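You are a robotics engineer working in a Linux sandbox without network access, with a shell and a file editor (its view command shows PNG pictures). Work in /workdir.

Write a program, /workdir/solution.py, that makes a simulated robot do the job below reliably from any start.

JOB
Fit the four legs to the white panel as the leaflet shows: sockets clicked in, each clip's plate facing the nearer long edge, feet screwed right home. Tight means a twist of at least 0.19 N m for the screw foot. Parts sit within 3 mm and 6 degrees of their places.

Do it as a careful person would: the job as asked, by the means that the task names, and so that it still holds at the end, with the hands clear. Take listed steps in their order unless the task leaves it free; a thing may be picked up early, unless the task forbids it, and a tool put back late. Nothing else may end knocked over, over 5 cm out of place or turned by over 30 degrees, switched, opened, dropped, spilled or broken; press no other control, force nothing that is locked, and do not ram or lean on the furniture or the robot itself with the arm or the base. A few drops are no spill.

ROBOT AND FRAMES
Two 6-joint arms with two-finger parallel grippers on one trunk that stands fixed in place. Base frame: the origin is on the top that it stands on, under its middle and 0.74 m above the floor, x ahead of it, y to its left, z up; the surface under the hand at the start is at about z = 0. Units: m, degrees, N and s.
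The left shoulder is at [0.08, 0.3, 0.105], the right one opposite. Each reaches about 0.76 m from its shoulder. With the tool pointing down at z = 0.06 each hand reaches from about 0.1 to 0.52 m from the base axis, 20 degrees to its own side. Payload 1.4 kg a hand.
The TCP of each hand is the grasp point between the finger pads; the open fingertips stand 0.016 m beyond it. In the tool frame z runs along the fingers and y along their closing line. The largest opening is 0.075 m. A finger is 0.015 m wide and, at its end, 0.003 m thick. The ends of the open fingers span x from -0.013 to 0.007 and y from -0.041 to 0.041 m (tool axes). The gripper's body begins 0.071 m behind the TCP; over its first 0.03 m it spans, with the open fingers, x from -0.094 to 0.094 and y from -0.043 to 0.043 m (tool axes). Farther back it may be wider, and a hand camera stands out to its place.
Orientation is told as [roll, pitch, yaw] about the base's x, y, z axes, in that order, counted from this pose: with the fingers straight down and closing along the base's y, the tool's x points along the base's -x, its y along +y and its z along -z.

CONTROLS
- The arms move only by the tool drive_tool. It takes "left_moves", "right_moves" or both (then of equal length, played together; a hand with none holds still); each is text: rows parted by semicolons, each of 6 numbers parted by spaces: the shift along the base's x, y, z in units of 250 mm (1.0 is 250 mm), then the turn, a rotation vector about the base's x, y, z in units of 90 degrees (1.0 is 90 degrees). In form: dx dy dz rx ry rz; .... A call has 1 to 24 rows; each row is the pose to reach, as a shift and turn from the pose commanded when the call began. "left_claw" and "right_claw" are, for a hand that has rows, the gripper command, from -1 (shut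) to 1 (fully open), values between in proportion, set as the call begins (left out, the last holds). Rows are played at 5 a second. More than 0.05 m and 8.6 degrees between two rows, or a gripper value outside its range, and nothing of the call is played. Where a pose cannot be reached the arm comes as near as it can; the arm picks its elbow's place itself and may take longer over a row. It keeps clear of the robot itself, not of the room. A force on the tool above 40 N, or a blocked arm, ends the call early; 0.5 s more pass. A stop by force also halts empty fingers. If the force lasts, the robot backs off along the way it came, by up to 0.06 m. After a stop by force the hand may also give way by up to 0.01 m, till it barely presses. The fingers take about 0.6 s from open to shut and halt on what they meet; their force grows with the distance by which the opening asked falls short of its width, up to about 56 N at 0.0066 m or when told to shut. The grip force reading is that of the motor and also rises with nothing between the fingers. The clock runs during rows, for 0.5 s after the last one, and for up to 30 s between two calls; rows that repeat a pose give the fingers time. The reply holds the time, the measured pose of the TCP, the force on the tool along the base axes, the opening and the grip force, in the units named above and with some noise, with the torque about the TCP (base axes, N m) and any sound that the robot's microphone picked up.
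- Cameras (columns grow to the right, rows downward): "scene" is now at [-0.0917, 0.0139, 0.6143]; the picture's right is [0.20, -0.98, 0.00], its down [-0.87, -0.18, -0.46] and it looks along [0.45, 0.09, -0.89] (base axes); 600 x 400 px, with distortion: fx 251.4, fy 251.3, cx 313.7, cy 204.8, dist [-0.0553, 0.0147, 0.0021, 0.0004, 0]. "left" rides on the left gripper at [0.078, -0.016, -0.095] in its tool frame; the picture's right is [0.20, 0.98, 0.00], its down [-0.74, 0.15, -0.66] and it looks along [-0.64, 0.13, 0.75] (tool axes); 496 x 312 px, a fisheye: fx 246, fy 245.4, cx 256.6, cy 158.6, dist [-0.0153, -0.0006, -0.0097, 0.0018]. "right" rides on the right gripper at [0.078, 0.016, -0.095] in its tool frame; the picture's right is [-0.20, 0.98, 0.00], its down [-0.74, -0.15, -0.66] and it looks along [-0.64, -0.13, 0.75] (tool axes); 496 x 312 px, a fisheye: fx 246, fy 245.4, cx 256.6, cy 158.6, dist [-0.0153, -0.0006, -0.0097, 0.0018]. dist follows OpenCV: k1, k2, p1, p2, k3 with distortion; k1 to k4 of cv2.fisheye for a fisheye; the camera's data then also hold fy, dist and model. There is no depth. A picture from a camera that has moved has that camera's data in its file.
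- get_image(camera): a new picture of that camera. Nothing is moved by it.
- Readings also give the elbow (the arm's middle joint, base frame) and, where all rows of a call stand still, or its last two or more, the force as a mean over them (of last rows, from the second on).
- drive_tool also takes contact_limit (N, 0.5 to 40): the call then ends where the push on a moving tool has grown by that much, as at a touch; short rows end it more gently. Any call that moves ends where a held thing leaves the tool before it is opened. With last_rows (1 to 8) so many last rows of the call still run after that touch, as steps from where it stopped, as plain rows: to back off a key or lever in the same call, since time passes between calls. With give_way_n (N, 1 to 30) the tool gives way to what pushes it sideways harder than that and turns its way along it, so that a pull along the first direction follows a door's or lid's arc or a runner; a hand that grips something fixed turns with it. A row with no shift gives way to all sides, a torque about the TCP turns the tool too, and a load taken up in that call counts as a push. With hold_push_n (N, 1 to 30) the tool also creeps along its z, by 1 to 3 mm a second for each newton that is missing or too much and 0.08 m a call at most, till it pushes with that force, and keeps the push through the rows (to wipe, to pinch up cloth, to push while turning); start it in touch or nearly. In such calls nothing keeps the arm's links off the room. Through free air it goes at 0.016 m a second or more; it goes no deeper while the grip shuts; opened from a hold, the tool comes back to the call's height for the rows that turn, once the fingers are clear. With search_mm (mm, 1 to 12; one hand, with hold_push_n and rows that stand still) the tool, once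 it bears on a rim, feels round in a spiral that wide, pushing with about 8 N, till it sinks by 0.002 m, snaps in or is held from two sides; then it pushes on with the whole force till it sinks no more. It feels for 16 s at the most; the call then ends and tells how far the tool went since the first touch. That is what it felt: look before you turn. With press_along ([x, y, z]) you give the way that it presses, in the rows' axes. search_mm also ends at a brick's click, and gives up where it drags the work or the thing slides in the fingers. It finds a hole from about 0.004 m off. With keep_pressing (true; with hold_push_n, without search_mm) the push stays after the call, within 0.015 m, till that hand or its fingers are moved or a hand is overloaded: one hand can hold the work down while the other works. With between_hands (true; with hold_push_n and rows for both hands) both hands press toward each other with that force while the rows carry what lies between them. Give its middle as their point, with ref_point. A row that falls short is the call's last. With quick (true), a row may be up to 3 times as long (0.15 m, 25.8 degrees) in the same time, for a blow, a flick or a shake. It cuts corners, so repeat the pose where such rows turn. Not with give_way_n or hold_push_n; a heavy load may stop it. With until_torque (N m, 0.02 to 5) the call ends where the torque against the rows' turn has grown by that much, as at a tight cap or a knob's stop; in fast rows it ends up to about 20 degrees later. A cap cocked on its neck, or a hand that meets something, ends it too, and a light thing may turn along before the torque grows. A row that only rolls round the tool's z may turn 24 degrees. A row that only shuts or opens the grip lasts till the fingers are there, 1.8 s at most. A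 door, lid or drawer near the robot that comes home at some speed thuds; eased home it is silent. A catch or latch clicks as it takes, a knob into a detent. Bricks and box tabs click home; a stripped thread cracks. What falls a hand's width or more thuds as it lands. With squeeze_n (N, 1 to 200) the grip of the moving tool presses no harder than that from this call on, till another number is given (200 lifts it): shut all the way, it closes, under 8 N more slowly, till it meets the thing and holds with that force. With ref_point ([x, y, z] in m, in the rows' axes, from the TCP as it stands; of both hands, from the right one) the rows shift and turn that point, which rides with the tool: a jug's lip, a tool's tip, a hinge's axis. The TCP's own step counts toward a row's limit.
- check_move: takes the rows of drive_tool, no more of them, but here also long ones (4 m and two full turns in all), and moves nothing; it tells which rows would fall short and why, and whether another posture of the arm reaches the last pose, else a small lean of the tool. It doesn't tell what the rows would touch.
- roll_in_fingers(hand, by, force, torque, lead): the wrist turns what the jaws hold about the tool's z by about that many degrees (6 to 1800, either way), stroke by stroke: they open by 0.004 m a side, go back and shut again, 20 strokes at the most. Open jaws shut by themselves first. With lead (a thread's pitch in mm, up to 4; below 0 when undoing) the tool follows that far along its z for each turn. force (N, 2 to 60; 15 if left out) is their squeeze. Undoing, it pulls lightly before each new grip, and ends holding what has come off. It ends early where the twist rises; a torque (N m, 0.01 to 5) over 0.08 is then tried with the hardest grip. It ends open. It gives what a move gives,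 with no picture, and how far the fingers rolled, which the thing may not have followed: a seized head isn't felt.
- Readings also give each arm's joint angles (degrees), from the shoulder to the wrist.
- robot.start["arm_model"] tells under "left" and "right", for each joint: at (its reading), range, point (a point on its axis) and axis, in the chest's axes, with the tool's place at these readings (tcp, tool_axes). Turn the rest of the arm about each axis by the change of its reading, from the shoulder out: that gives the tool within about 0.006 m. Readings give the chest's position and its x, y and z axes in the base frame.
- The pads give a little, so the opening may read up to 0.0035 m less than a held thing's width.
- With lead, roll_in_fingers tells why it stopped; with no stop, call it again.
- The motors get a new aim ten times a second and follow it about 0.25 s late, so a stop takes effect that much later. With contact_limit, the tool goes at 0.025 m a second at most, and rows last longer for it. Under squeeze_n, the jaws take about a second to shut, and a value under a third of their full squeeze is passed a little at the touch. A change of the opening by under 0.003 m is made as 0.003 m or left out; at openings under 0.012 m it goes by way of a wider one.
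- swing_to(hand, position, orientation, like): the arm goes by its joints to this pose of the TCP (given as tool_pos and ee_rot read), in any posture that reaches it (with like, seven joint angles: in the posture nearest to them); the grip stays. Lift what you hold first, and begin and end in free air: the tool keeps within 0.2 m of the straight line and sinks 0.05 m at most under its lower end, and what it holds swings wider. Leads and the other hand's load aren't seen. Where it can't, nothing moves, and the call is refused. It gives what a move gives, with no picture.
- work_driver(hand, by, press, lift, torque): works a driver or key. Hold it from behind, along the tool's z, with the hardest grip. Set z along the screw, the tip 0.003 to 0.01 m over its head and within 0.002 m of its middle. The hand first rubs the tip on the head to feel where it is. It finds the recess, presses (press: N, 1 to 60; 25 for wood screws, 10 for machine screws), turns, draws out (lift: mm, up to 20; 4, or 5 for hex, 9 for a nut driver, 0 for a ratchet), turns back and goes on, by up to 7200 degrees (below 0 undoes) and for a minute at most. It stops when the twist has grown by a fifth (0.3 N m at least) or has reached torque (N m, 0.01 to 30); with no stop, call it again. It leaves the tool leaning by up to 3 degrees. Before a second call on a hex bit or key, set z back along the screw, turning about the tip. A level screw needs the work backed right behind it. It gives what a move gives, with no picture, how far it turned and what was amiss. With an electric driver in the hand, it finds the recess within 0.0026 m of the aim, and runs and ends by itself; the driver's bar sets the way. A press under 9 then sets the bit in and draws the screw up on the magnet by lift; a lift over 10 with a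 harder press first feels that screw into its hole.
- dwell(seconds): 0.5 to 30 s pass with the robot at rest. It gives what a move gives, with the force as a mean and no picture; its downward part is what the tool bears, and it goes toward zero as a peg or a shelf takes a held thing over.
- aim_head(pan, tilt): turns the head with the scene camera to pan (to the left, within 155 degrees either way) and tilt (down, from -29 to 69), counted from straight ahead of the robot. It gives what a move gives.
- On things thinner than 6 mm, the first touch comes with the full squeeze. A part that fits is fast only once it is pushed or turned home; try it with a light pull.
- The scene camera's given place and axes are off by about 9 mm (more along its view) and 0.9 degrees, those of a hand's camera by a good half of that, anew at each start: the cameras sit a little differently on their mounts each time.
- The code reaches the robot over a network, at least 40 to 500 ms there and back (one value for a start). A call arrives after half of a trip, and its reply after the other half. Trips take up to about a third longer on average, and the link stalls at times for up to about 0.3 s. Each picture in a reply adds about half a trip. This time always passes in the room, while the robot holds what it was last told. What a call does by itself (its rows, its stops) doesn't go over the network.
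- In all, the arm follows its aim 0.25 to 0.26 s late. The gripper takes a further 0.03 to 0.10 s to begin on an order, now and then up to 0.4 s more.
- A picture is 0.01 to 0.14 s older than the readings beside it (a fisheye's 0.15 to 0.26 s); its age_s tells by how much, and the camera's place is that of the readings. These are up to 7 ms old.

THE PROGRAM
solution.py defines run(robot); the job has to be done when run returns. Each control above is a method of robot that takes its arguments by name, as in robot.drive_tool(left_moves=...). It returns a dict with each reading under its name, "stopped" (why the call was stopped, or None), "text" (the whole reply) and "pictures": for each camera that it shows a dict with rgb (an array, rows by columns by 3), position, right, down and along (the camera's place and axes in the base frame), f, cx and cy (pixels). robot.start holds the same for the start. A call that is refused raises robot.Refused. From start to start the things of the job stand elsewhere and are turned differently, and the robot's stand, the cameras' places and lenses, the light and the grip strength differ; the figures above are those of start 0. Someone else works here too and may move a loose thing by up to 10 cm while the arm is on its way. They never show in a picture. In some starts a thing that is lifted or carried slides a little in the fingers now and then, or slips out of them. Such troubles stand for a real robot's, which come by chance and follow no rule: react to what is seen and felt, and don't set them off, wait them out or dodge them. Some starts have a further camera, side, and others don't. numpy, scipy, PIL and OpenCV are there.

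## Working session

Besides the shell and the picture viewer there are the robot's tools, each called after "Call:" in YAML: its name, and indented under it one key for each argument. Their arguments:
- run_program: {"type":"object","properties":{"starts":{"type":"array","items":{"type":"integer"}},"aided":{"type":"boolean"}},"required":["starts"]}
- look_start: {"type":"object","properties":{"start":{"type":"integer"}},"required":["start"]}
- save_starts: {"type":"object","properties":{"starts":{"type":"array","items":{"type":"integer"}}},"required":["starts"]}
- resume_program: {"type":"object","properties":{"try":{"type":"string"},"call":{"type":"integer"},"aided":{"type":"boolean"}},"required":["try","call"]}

Start 0 reads:
t: 0.0
left_tool_pos: [0.3947, 0.2991, 0.1156]
left_ee_rot: [0.6, 1.4, 0.1]
left_wrist_force: [0.0, 0.4, 0.2]
left_torque: [-0.04, -0.02, 0.02]
left_grip_width: 0.0749
left_gripper_force: 0.0
left_joint angles: [0.4, 25.3, 0.0, 76.0, 80.2, 90.6, 0.6]
left_elbow: [0.193, 0.299, 0.3442]
right_tool_pos: [0.3972, -0.2959, 0.1209]
right_ee_rot: [0.5, 1.6, 0.0]
right_wrist_force: [1.8, -0.2, 0.1]
right_torque: [0.01, 0.01, -0.02]
right_grip_width: 0.0749
right_gripper_force: 0.0
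right_joint angles: [0.4, 26.1, 0.0, 73.6, 81.9, 89.5, 0.4]
right_elbow: [0.196, -0.2989, 0.3419]
chest position: [-0.0, -0.0, 0.1049]
chest axes: [[1.0, 0.0, 0.0], [0.0, 1.0, 0.0], [0.0, 0.0, 1.0]]
head pan, tilt: [11.5, 62.5]
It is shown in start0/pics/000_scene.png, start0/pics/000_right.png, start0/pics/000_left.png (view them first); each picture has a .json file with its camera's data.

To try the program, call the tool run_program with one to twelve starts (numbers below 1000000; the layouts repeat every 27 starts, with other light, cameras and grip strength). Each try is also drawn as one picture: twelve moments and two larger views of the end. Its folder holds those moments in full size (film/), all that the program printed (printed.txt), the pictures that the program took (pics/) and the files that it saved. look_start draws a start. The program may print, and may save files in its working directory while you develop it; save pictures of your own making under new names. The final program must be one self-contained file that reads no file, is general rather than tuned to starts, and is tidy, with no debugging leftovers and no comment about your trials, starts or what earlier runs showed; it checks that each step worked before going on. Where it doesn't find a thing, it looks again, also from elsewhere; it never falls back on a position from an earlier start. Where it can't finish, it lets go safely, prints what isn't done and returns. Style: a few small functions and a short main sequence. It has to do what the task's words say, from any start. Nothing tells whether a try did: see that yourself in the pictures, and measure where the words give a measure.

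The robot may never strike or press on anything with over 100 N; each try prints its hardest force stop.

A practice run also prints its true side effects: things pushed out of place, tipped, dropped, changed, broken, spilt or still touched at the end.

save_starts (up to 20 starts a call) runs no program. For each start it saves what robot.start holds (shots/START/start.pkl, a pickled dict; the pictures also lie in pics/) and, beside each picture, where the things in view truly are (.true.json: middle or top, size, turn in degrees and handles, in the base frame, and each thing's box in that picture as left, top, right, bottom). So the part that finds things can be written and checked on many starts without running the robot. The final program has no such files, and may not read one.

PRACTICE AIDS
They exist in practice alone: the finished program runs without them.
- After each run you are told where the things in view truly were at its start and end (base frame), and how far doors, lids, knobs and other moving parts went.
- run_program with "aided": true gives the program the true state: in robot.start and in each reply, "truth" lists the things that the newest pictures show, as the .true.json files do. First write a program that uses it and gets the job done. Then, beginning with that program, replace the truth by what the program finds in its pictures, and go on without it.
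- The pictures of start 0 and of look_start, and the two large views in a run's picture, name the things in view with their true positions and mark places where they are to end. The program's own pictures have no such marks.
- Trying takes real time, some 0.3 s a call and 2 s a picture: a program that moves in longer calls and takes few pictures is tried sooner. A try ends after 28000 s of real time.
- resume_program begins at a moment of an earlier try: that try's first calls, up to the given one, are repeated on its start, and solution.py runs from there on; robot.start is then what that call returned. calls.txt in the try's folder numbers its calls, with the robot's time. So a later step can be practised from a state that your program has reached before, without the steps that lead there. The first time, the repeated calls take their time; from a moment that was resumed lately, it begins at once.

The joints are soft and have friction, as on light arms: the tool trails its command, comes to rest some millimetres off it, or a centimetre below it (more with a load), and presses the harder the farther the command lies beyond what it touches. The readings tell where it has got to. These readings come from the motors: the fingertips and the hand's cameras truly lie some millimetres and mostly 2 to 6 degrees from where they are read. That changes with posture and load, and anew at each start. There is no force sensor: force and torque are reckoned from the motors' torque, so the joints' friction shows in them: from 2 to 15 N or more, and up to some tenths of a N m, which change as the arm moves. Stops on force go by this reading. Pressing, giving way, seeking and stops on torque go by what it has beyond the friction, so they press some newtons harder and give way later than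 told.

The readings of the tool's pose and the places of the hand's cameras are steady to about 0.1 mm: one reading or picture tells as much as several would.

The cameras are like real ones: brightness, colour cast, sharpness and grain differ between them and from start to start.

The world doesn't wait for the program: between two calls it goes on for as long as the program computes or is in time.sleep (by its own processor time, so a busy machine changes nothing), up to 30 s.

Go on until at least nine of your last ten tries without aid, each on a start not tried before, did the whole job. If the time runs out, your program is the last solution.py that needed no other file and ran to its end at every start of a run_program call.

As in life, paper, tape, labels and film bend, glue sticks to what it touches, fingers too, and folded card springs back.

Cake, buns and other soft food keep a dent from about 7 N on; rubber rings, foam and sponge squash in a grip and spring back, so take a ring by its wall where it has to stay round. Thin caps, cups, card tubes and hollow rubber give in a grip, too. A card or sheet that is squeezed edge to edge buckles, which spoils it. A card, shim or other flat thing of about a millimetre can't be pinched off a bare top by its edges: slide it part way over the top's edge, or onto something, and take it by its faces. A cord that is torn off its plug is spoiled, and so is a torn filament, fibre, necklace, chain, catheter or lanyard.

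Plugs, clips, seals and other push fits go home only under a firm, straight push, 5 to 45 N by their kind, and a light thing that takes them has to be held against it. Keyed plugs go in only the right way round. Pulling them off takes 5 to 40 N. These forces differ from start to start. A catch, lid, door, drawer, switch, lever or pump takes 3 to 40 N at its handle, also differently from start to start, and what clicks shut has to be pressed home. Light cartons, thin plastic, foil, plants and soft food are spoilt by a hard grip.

```bash
cd /workdir; ls -laR . | head -50; nproc; free -g; python3 -c "import cv2, scipy, numpy; print(cv2.__version__, scipy.__version__, numpy.__version__)"; for f in start0/pics/*.json; do echo $f; cat $f; echo; done
```

```text
.:
total 16
drwxr-xr-x  4 agent agent 4096 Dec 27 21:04 .
drwxr-xr-x 22 root  root  4096 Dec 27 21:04 ..
drwxr-xr-x  2 agent agent 4096 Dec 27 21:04 pics
drwxr-xr-x  3 agent agent 4096 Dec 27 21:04 start0

./pics:
total 8
drwxr-xr-x 2 agent agent 4096 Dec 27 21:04 .
drwxr-xr-x 4 agent agent 4096 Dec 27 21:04 ..

./start0:
total 12
drwxr-xr-x 3 agent agent 4096 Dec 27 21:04 .
drwxr-xr-x 4 agent agent 4096 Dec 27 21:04 ..
drwxr-xr-x 2 agent agent 4096 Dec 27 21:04 pics

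./start0/pics:
total 732
drwxr-xr-x 2 agent agent   4096 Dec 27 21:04 .
drwxr-xr-x 3 agent agent   4096 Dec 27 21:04 ..
-rw-r--r-- 1 agent agent    276 Jan  1  1970 000_left.json
-rw-r--r-- 1 agent agent 203463 Jan  1  1970 000_left.png
-rw-r--r-- 1 agent agent    277 Jan  1  1970 000_right.json
-rw-r--r-- 1 agent agent 193166 Jan  1  1970 000_right.png
-rw-r--r-- 1 agent agent    276 Jan  1  1970 000_scene.json
-rw-r--r-- 1 agent agent 324578 Jan  1  1970 000_scene.png
2
               total        used        free      shared  buff/cache   available
Mem:               3           0           3           0           0           3
Swap:              0           0           0
4.12.0 1.16.1 2.3.5
start0/pics/000_left.json
{"position": [0.3198, 0.2815, 0.2127], "right": [-0.2065, 0.9783, 0.0162], "down": [0.7546, 0.1487, 0.6392], "along": [0.6229, 0.1442, -0.7689], "f": 246.0, "cx": 256.6, "cy": 158.6, "fy": 245.4, "dist": [-0.0153, -0.0006, -0.0097, 0.0018], "model": "fisheye", "age_s": 0.184}
start0/pics/000_right.json
{"position": [0.3233, -0.2816, 0.2179], "right": [0.2018, 0.9794, 0.0026], "down": [0.7566, -0.1576, 0.6346], "along": [0.6219, -0.126, -0.7729], "f": 246.0, "cx": 256.6, "cy": 158.6, "fy": 245.4, "dist": [-0.0153, -0.0006, -0.0097, 0.0018], "model": "fisheye", "age_s": 0.167}
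start0/pics/000_scene.json
{"position": [-0.0917, 0.0139, 0.6143], "right": [0.1997, -0.9798, 0.0], "down": [-0.8692, -0.1772, -0.4616], "along": [0.4523, 0.0922, -0.8871], "f": 251.4, "cx": 313.7, "cy": 204.8, "fy": 251.3, "dist": [-0.0553, 0.0147, 0.0021, 0.0004, 0], "model": "radial", "age_s": 0.03}
```

View /workdir/start0/pics/000_scene.png

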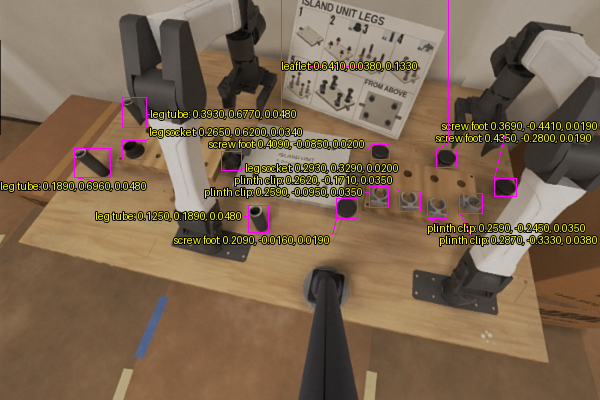

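View /workdir/start0/pics/000_right.png

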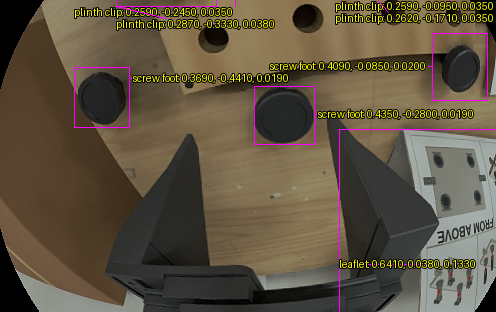

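View /workdir/start0/pics/000_left.png

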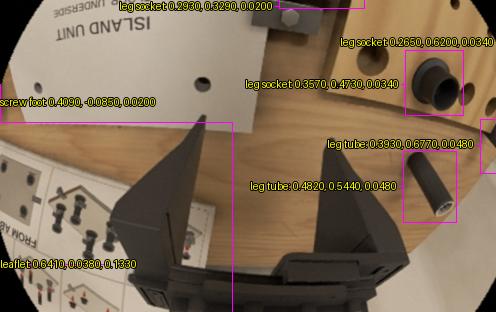

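Call:
save_starts:
  starts: [0,1,2,3,4,5,6,7,8,9,10,11,12,13,14,15,16,17,18,19]

```text
shots/0: start.pkl, pics/000_scene.true.json, pics/000_right.true.json, pics/000_left.true.json
shots/1: start.pkl, pics/000_scene.true.json, pics/000_right.true.json, pics/000_left.true.json
shots/2: start.pkl, pics/000_scene.true.json, pics/000_right.true.json, pics/000_left.true.json
shots/3: start.pkl, pics/000_scene.true.json, pics/000_right.true.json, pics/000_left.true.json
shots/4: start.pkl, pics/000_scene.true.json, pics/000_right.true.json, pics/000_left.true.json
shots/5: start.pkl, pics/000_scene.true.json, pics/000_right.true.json, pics/000_left.true.json
shots/6: start.pkl, pics/000_scene.true.json, pics/000_right.true.json, pics/000_left.true.json
shots/7: start.pkl, pics/000_scene.true.json, pics/000_right.true.json, pics/000_left.true.json
shots/8: start.pkl, pics/000_scene.true.json, pics/000_right.true.json, pics/000_left.true.json
shots/9: start.pkl, pics/000_scene.true.json, pics/000_right.true.json, pics/000_left.true.json
shots/10: start.pkl, pics/000_scene.true.json, pics/000_right.true.json, pics/000_left.true.json
shots/11: start.pkl, pics/000_scene.true.json, pics/000_right.true.json, pics/000_left.true.json
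shots/12: start.pkl, pics/000_scene.true.json, pics/000_right.true.json, pics/000_left.true.json
shots/13: start.pkl, pics/000_scene.true.json, pics/000_right.true.json, pics/000_left.true.json
shots/14: start.pkl, pics/000_scene.true.json, pics/000_right.true.json, pics/000_left.true.json
shots/15: start.pkl, pics/000_scene.true.json, pics/000_right.true.json, pics/000_left.true.json
shots/16: start.pkl, pics/000_scene.true.json, pics/000_right.true.json, pics/000_left.true.json
shots/17: start.pkl, pics/000_scene.true.json, pics/000_right.true.json, pics/000_left.true.json
shots/18: start.pkl, pics/000_scene.true.json, pics/000_right.true.json, pics/000_left.true.json
shots/19: start.pkl, pics/000_scene.true.json, pics/000_right.true.json, pics/000_left.true.json
```

Call:
look_start:
  start: 1

```text
t: 0.0
left_tool_pos: [0.3962, 0.2963, 0.116]
left_ee_rot: [-0.3, 1.1, 0.1]
left_wrist_force: [-0.5, 0.4, 0.2]
left_torque: [-0.05, 0.0, 0.03]
left_grip_width: 0.0749
left_gripper_force: 0.1
left_joint angles: [0.4, 25.3, 0.0, 75.8, 79.9, 89.7, 0.6]
left_elbow: [0.193, 0.2989, 0.344]
right_tool_pos: [0.3963, -0.2962, 0.1217]
right_ee_rot: [0.4, 1.7, -0.1]
right_wrist_force: [0.1, 1.3, 0.2]
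right_torque: [-0.01, -0.01, -0.02]
right_grip_width: 0.0749
right_gripper_force: 0.1
right_joint angles: [0.4, 26.1, 0.0, 73.5, 82.2, 89.6, 0.5]
right_elbow: [0.196, -0.2991, 0.3422]
chest position: [0.0, -0.0, 0.1051]
chest axes: [[1.0, 0.0, 0.0], [0.0, 1.0, 0.0], [0.0, 0.0, 1.0]]
head pan, tilt: [24.7, 66.6]
pictures: runs/002_start1/pics/000_scene.png, runs/002_start1/pics/000_right.png, runs/002_start1/pics/000_left.png
```

```bash
cd /workdir; ls shots/0 shots/0/pics; cat shots/0/pics/000_scene.true.json; echo; cat shots/0/pics/000_left.true.json; echo; python3 -c "
import pickle
s=pickle.load(open('shots/0/start.pkl','rb'))
for k,v in s.items():
    if k=='pictures':
        for c,p in v.items(): print(c,{kk:(vv.shape if kk=='rgb' else vv) for kk,vv in p.items()})
    else: print(k,':',v)
"
```

```text
shots/0:
pics
start.pkl

shots/0/pics:
000_left.json
000_left.png
000_left.true.json
000_right.json
000_right.png
000_right.true.json
000_scene.json
000_scene.png
000_scene.true.json
{"time_s": 0.0, "things": [{"name": "leg tube", "centre": [0.125, 0.189, 0.048], "size": [0.032, 0.032, 0.095], "yaw": -131.0, "tilt": 0, "foot_top_z": [0.0, 0.095], "box": [248, 205, 268, 232]}, {"name": "plinth clip", "centre": [0.259, -0.095, 0.035], "size": [0.044, 0.048, 0.018], "yaw": -90.0, "tilt": 0, "foot_top_z": [0.026, 0.044], "box": [369, 186, 388, 207]}, {"name": "leg tube", "centre": [0.393, 0.677, 0.048], "size": [0.032, 0.032, 0.095], "yaw": 156.0, "tilt": 0, "foot_top_z": [0.0, 0.095], "box": [122, 97, 146, 127]}, {"name": "plinth clip", "centre": [0.262, -0.171, 0.035], "size": [0.044, 0.048, 0.018], "yaw": -80.0, "tilt": 0, "foot_top_z": [0.026, 0.044], "box": [399, 191, 420, 211]}, {"name": "leg tube", "centre": [0.189, 0.696, 0.048], "size": [0.032, 0.032, 0.095],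 "yaw": 146.0, "tilt": 0, "foot_top_z": [0.0, 0.095], "box": [74, 148, 110, 177]}, {"name": "plinth clip", "centre": [0.259, -0.245, 0.035], "size": [0.044, 0.048, 0.018], "yaw": -90.0, "tilt": 0, "foot_top_z": [0.026, 0.044], "box": [427, 197, 447, 218]}, {"name": "leg tube", "centre": [0.482, 0.544, 0.048], "size": [0.032, 0.032, 0.095], "yaw": 68.0, "tilt": 0, "foot_top_z": [0.0, 0.095]}, {"name": "plinth clip", "centre": [0.287, -0.333, 0.038], "size": [0.044, 0.048, 0.018], "yaw": 174.0, "tilt": 9, "foot_top_z": [0.026, 0.051], "box": [459, 193, 482, 213]}, {"name": "leg socket", "centre": [0.293, 0.329, 0.02], "size": [0.054, 0.054, 0.04], "yaw": -53.0, "tilt": 29, "foot_top_z": [-0.016, 0.056], "box": [221, 151, 241, 170]}, {"name": "screw foot", "centre": [0.409, -0.085, 0.02], "size": [0.051, 0.051, 0.038], "yaw": 80.0, "tilt": 8, "foot_top_z": [-0.003, 0.043], "box": [371, 144, 389, 159]}, {"name": "screw foot", "centre": [0.209, -0.016, 0.019], "size": [0.051, 0.051, 0.038], "yaw": 143.0, "tilt": 0, "foot_top_z": [0.0, 0.038], "box": [336, 198, 357, 218]}, {"name": "leg socket", "centre": [0.357, 0.473, 0.034], "size": [0.054, 0.054, 0.04], "yaw": 44.0, "tilt": 0, "foot_top_z": [0.014, 0.054]}, {"name": "screw foot", "centre": [0.435, -0.28, 0.019], "size": [0.051, 0.051, 0.038], "yaw": 100.0, "tilt": 0, "foot_top_z": [0.0, 0.038], "box": [436, 149, 456, 167]}, {"name": "leg socket", "centre": [0.265, 0.62, 0.034], "size": [0.054, 0.054, 0.04], "yaw": -90.0, "tilt": 0, "foot_top_z": [0.014, 0.054], "box": [122, 140, 145, 159]}, {"name": "screw foot", "centre": [0.369, -0.441, 0.019], "size": [0.051, 0.051, 0.038], "yaw": -101.0, "tilt": 0, "foot_top_z": [0.0, 0.038], "box": [494, 178, 516, 196]}, {"name": "leaflet", "centre": [0.641, 0.038, 0.133], "size": [0.42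, 0.193, 0.265], "yaw": -105.0, "tilt": 0, "foot_top_z": [0.0, 0.265], "box": [281, -5, 448, 141]}]}
{"time_s": 0.0, "things": [{"name": "leg tube", "centre": [0.125, 0.189, 0.048], "size": [0.032, 0.032, 0.095], "yaw": -131.0, "tilt": 0, "foot_top_z": [0.0, 0.095]}, {"name": "plinth clip", "centre": [0.259, -0.095, 0.035], "size": [0.044, 0.048, 0.018], "yaw": -90.0, "tilt": 0, "foot_top_z": [0.026, 0.044]}, {"name": "leg tube", "centre": [0.393, 0.677, 0.048], "size": [0.032, 0.032, 0.095], "yaw": 156.0, "tilt": 0, "foot_top_z": [0.0, 0.095], "box": [480, 119, 523, 173]}, {"name": "plinth clip", "centre": [0.262, -0.171, 0.035], "size": [0.044, 0.048, 0.018], "yaw": -80.0, "tilt": 0, "foot_top_z": [0.026, 0.044]}, {"name": "leg tube", "centre": [0.189, 0.696, 0.048], "size": [0.032, 0.032, 0.095], "yaw": 146.0, "tilt": 0, "foot_top_z": [0.0, 0.095]}, {"name": "plinth clip", "centre": [0.259, -0.245, 0.035], "size": [0.044, 0.048, 0.018], "yaw": -90.0, "tilt": 0, "foot_top_z": [0.026, 0.044]}, {"name": "leg tube", "centre": [0.482, 0.544, 0.048], "size": [0.032, 0.032, 0.095], "yaw": 68.0, "tilt": 0, "foot_top_z": [0.0, 0.095], "box": [403, 151, 456, 222]}, {"name": "plinth clip", "centre": [0.287, -0.333, 0.038], "size": [0.044, 0.048, 0.018], "yaw": 174.0, "tilt": 9, "foot_top_z": [0.026, 0.051]}, {"name": "leg socket", "centre": [0.293, 0.329, 0.02], "size": [0.054, 0.054, 0.04], "yaw": -53.0, "tilt": 29, "foot_top_z": [-0.016, 0.056], "box": [279, -63, 364, 8]}, {"name": "screw foot", "centre": [0.409, -0.085, 0.02], "size": [0.051, 0.051, 0.038], "yaw": 80.0, "tilt": 8, "foot_top_z": [-0.003, 0.043], "box": [-10, 84, 0, 120]}, {"name": "screw foot", "centre": [0.209, -0.016, 0.019], "size": [0.051, 0.051, 0.038], "yaw": 143.0, "tilt": 0, "foot_top_z": [0.0, 0.038]},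 {"name": "leg socket", "centre": [0.357, 0.473, 0.034], "size": [0.054, 0.054, 0.04], "yaw": 44.0, "tilt": 0, "foot_top_z": [0.014, 0.054], "box": [405, 50, 463, 115]}, {"name": "screw foot", "centre": [0.435, -0.28, 0.019], "size": [0.051, 0.051, 0.038], "yaw": 100.0, "tilt": 0, "foot_top_z": [0.0, 0.038]}, {"name": "leg socket", "centre": [0.265, 0.62, 0.034], "size": [0.054, 0.054, 0.04], "yaw": -90.0, "tilt": 0, "foot_top_z": [0.014, 0.054], "box": [496, 35, 516, 76]}, {"name": "screw foot", "centre": [0.369, -0.441, 0.019], "size": [0.051, 0.051, 0.038], "yaw": -101.0, "tilt": 0, "foot_top_z": [0.0, 0.038]}, {"name": "leaflet", "centre": [0.641, 0.038, 0.133], "size": [0.42, 0.193, 0.265], "yaw": -105.0, "tilt": 0, "foot_top_z": [0.0, 0.265], "box": [-12, 122, 232, 404]}]}
stopped : None
text : t: 0.0
left_tool_pos: [0.3947, 0.2991, 0.1156]
left_ee_rot: [0.6, 1.4, 0.1]
left_wrist_force: [0.0, 0.4, 0.2]
left_torque: [-0.04, -0.02, 0.02]
left_grip_width: 0.0749
left_gripper_force: 0.0
left_joint angles: [0.4, 25.3, 0.0, 76.0, 80.2, 90.6, 0.6]
left_elbow: [0.193, 0.299, 0.3442]
right_tool_pos: [0.3972, -0.2959, 0.1209]
right_ee_rot: [0.5, 1.6, 0.0]
right_wrist_force: [1.8, -0.2, 0.1]
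right_torque: [0.01, 0.01, -0.02]
right_grip_width: 0.0749
right_gripper_force: 0.0
right_joint angles: [0.4, 26.1, 0.0, 73.6, 81.9, 89.5, 0.4]
right_elbow: [0.196, -0.2989, 0.3419]
chest position: [-0.0, -0.0, 0.1049]
chest axes: [[1.0, 0.0, 0.0], [0.0, 1.0, 0.0], [0.0, 0.0, 1.0]]
head pan, tilt: [11.5, 62.5]
t : 0.0
left_tool_pos : [0.3947, 0.2991, 0.1156]
left_ee_rot : [0.6, 1.4, 0.1]
left_wrist_force : [0.0, 0.4, 0.2]
left_torque : [-0.04, -0.02, 0.02]
left_grip_width : 0.0749
left_gripper_force : 0.0
left_joint angles : [0.4, 25.3, 0.0, 76.0, 80.2, 90.6, 0.6]
left_elbow : [0.193, 0.299, 0.3442]
right_tool_pos : [0.3972, -0.2959, 0.1209]
right_ee_rot : [0.5, 1.6, 0.0]
right_wrist_force : [1.8, -0.2, 0.1]
right_torque : [0.01, 0.01, -0.02]
right_grip_width : 0.0749
right_gripper_force : 0.0
right_joint angles : [0.4, 26.1, 0.0, 73.6, 81.9, 89.5, 0.4]
right_elbow : [0.196, -0.2989, 0.3419]
chest position : [-0.0, -0.0, 0.1049]
chest axes : [[1.0, 0.0, 0.0], [0.0, 1.0, 0.0], [0.0, 0.0, 1.0]]
head pan, tilt : [11.5, 62.5]
scene {'position': array([-0.0917,  0.0139,  0.6143]), 'right': array([ 0.1997, -0.9798,  0.    ]), 'down': array([-0.8692, -0.1772, -0.4616]), 'along': array([ 0.4523,  0.0922, -0.8871]), 'f': 251.4, 'cx': 313.7, 'cy': 204.8, 'fy': 251.3, 'dist': array([-0.0553,  0.0147,  0.0021,  0.0004,  0.    ]), 'model': 'radial', 'age_s': 0.03, 'rgb': (400, 600, 3)}
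right {'position': array([ 0.3233, -0.2816,  0.2179]), 'right': array([0.2018, 0.9794, 0.0026]), 'down': array([ 0.7566, -0.1576,  0.6346]), 'along': array([ 0.6219, -0.126 , -0.7729]), 'f': 246.0, 'cx': 256.6, 'cy': 158.6, 'fy': 245.4, 'dist': array([-0.0153, -0.0006, -0.0097,  0.0018]), 'model': 'fisheye', 'age_s': 0.167, 'rgb': (312, 496, 3)}
left {'position': array([0.3198, 0.2815, 0.2127]), 'right': array([-0.2065,  0.9783,  0.0162]), 'down': array([0.7546, 0.1487, 0.6392]), 'along': array([ 0.6229,  0.1442, -0.7689]), 'f': 246.0, 'cx': 256.6, 'cy': 158.6, 'fy': 245.4, 'dist': array([-0.0153, -0.0006, -0.0097,  0.0018]), 'model': 'fisheye', 'age_s': 0.184, 'rgb': (312, 496, 3)}
arm_model : {'left': {'at': [0.42, 25.28, 0.0, 76.01, 80.17, 90.63, 0.57], 'range': [[-148.0, 173.0], [-88.0, 118.0], [0.0, 0.0], [2.0, 175.0], [-88.0, 88.0], [2.0, 178.0], [-118.0, 118.0]], 'point': [[0.06, 0.3, -0.0409], [0.08, 0.2998, 0.0], [0.08, 0.2998, 0.0], [0.1927, 0.299, 0.2388], [0.4447, 0.2971, 0.2496], [0.4823, 0.2969, 0.1747], [0.442, 0.2976, 0.1404]], 'axis': [[0.0, 0.0, -1.0], [0.0074, 1.0, 0.0], [0.0, 0.0, 0.0], [0.0074, 1.0, 0.0], [0.0074, 1.0, 0.0], [0.9997, -0.0074, -0.0254], [0.0253, -0.0112, 0.9996]], 'slides': [False, False, False, False, False, False, False], 'tcp': [0.3947, 0.2989, 0.0105], 'tool_axes': [[-0.9997, -0.0025, 0.0253], [-0.0022, 0.9999, 0.0113], [-0.0253, 0.0112, -0.9996]]}, 'right': {'at': [0.4, 26.11, 0.0, 73.59, 81.86, 89.52, 0.41], 'range': [[-148.0, 173.0], [-88.0, 118.0], [0.0, 0.0], [2.0, 175.0], [-88.0, 88.0], [2.0, 178.0], [-118.0, 118.0]], 'point': [[0.06, -0.3, -0.0409], [0.08, -0.2998, 0.0], [0.08, -0.2998, 0.0], [0.1962, -0.299, 0.2371], [0.4478, -0.2973, 0.2549], [0.4853, -0.297, 0.1799], [0.4448, -0.297, 0.1457]], 'axis': [[0.0, 0.0, 1.0], [-0.007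, 1.0, 0.0], [0.0, 0.0, 0.0], [-0.007, 1.0, 0.0], [-0.007, 1.0, 0.0], [-0.9996, -0.007, 0.0274], [-0.0275, 0.0083, -0.9996]], 'slides': [False, False, False, False, False, False, False], 'tcp': [0.3972, -0.2959, 0.0159], 'tool_axes': [[-0.9996, 0.0002, 0.0275], [0.0005, 1.0, 0.0083], [-0.0275, 0.0083, -0.9996]]}}
```

View /workdir/runs/002_start1/pics/000_scene.png

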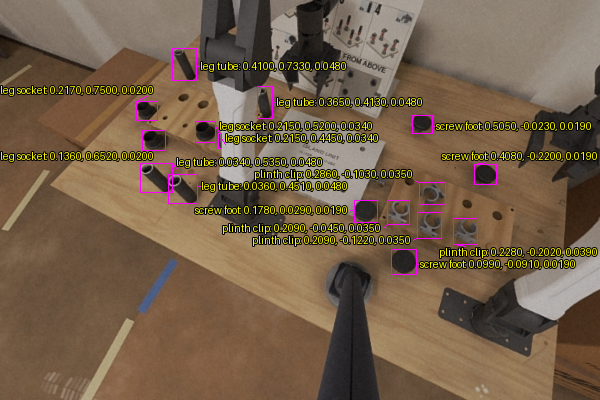

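```bash
cd /workdir; mkdir -p v; cat > tools.py <<'E'
import pickle, cv2, numpy as np, json
def load(n): return pickle.load(open(f'/workdir/shots/{n}/start.pkl','rb'))
def save(name,rgb,s=1):
    if s!=1: rgb=cv2.resize(rgb,None,fx=s,fy=s,interpolation=cv2.INTER_CUBIC)
    cv2.imwrite(f'/workdir/v/{name}.png',cv2.cvtColor(rgb,cv2.COLOR_RGB2BGR))
def rd(p): return cv2.cvtColor(cv2.imread(p),cv2.COLOR_BGR2RGB)
def grid(ims,n):
    h=max(i.shape[0] for i in ims); w=max(i.shape[1] for i in ims)
    rows=(len(ims)+n-1)//n
    out=np.zeros((rows*h,n*w,3),np.uint8)
    for k,i in enumerate(ims):
        if i.ndim==2: i=np.dstack([i]*3)
        out[k//n*h:k//n*h+i.shape[0],k%n*w:k%n*w+i.shape[1]]=i
    return out
E
python3 -c "
from tools import *
s=load(0)
save('a',s['pictures']['scene']['rgb'][:280],3)
save('b',grid([load(i)['pictures']['scene']['rgb'] for i in range(1,13)],3))
for i in range(20): print(i,list(load(i)['pictures']))
"
```

```text
0 ['scene', 'right', 'left']
1 ['scene', 'right', 'left']
2 ['scene', 'right', 'left']
3 ['scene', 'right', 'left']
4 ['scene', 'right', 'left']
5 ['scene', 'right', 'left']
6 ['scene', 'right', 'left']
7 ['scene', 'right', 'left']
8 ['scene', 'right', 'left']
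9 ['scene', 'right', 'left']
10 ['scene', 'right', 'left']
11 ['scene', 'right', 'left']
12 ['scene', 'right', 'left']
13 ['scene', 'right', 'left']
14 ['scene', 'right', 'left']
15 ['scene', 'right', 'left']
16 ['scene', 'right', 'left']
17 ['scene', 'right', 'left']
18 ['scene', 'right', 'left']
19 ['scene', 'right', 'left']
```

View /workdir/v/a.png

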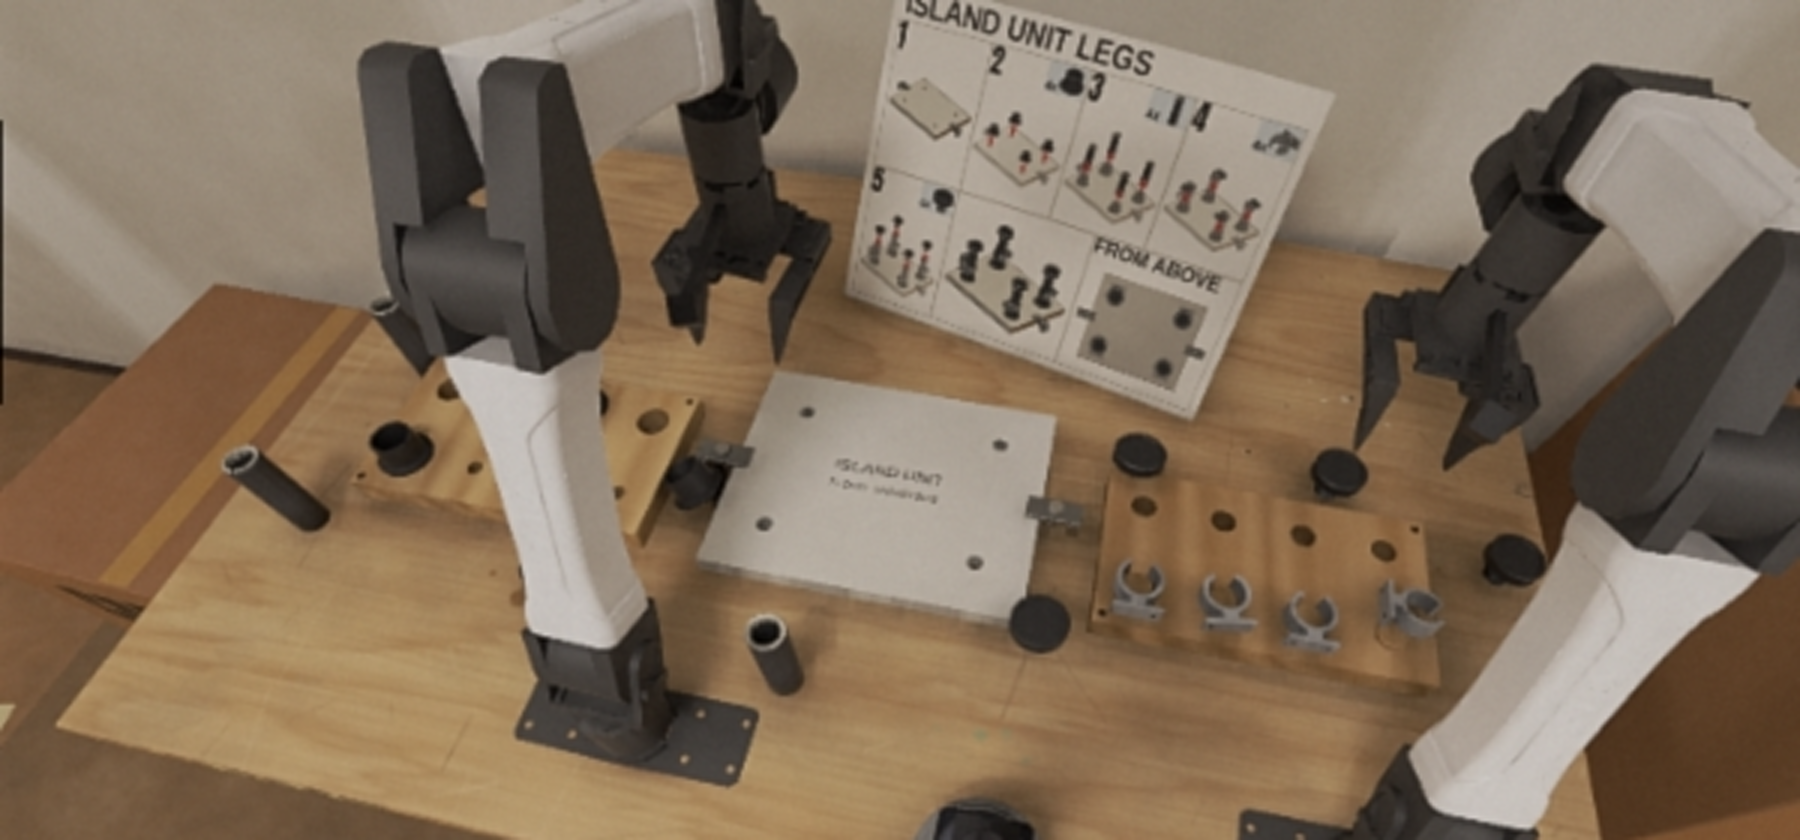

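View /workdir/v/b.png

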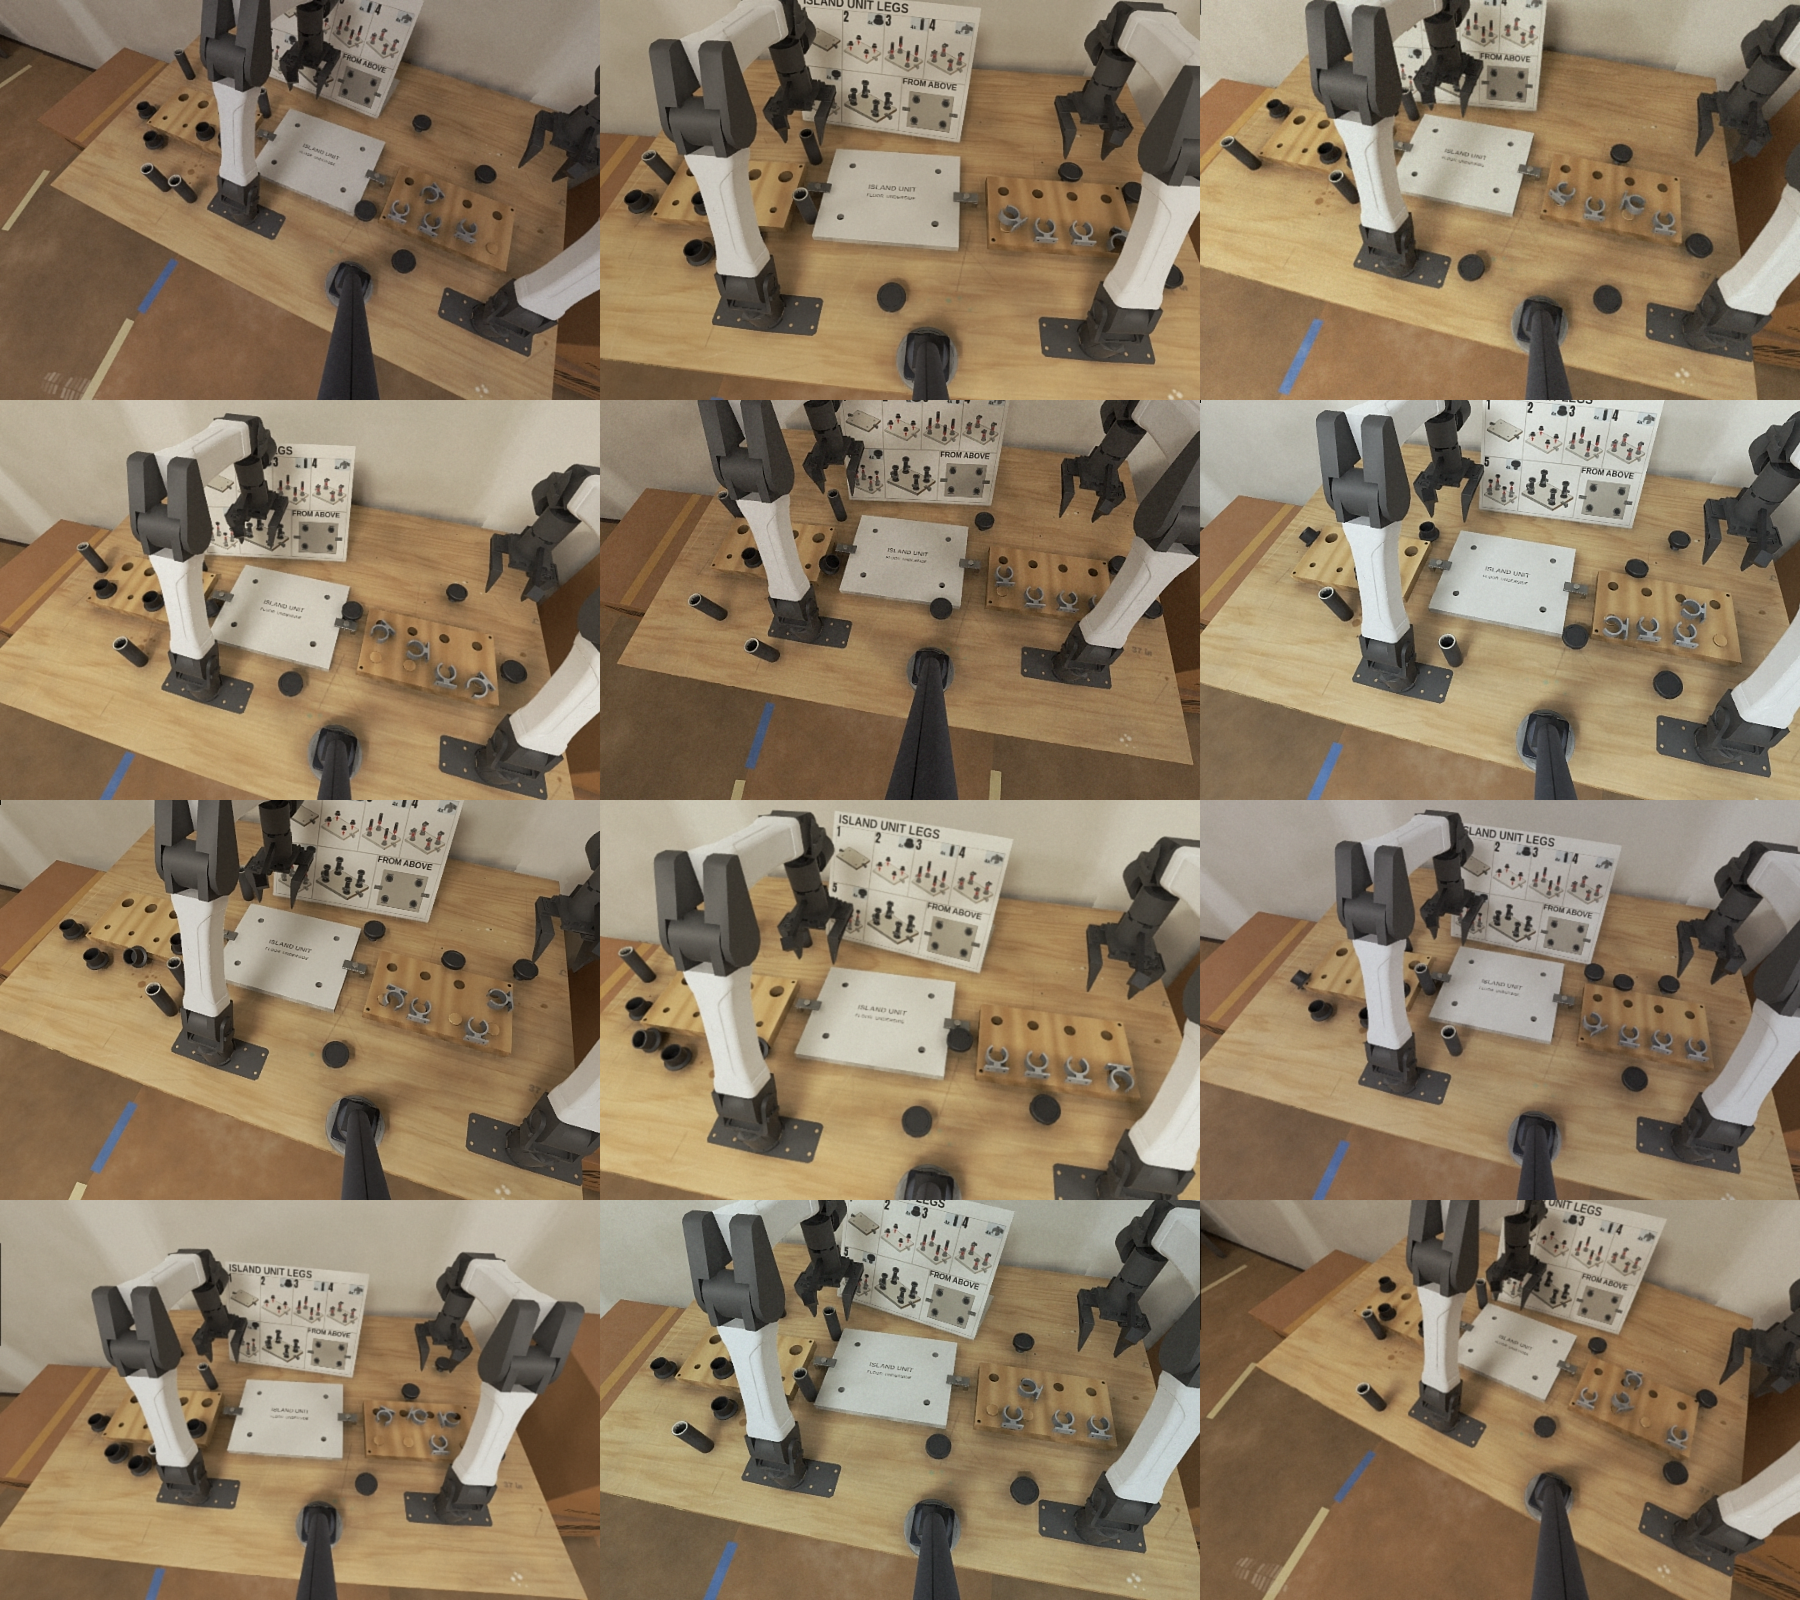

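Call:
save_starts:
  starts: [20,21,22,23,24,25,26,27,28,54]

```text
shots/20: start.pkl, pics/000_scene.true.json, pics/000_right.true.json, pics/000_left.true.json
shots/21: start.pkl, pics/000_scene.true.json, pics/000_right.true.json, pics/000_left.true.json
shots/22: start.pkl, pics/000_scene.true.json, pics/000_right.true.json, pics/000_left.true.json
shots/23: start.pkl, pics/000_scene.true.json, pics/000_right.true.json, pics/000_left.true.json
shots/24: start.pkl, pics/000_scene.true.json, pics/000_right.true.json, pics/000_left.true.json
shots/25: start.pkl, pics/000_scene.true.json, pics/000_right.true.json, pics/000_left.true.json
shots/26: start.pkl, pics/000_scene.true.json, pics/000_right.true.json, pics/000_left.true.json
shots/27: start.pkl, pics/000_scene.true.json, pics/000_right.true.json, pics/000_left.true.json
shots/28: start.pkl, pics/000_scene.true.json, pics/000_right.true.json, pics/000_left.true.json
shots/54: start.pkl, pics/000_scene.true.json, pics/000_right.true.json, pics/000_left.true.json
```

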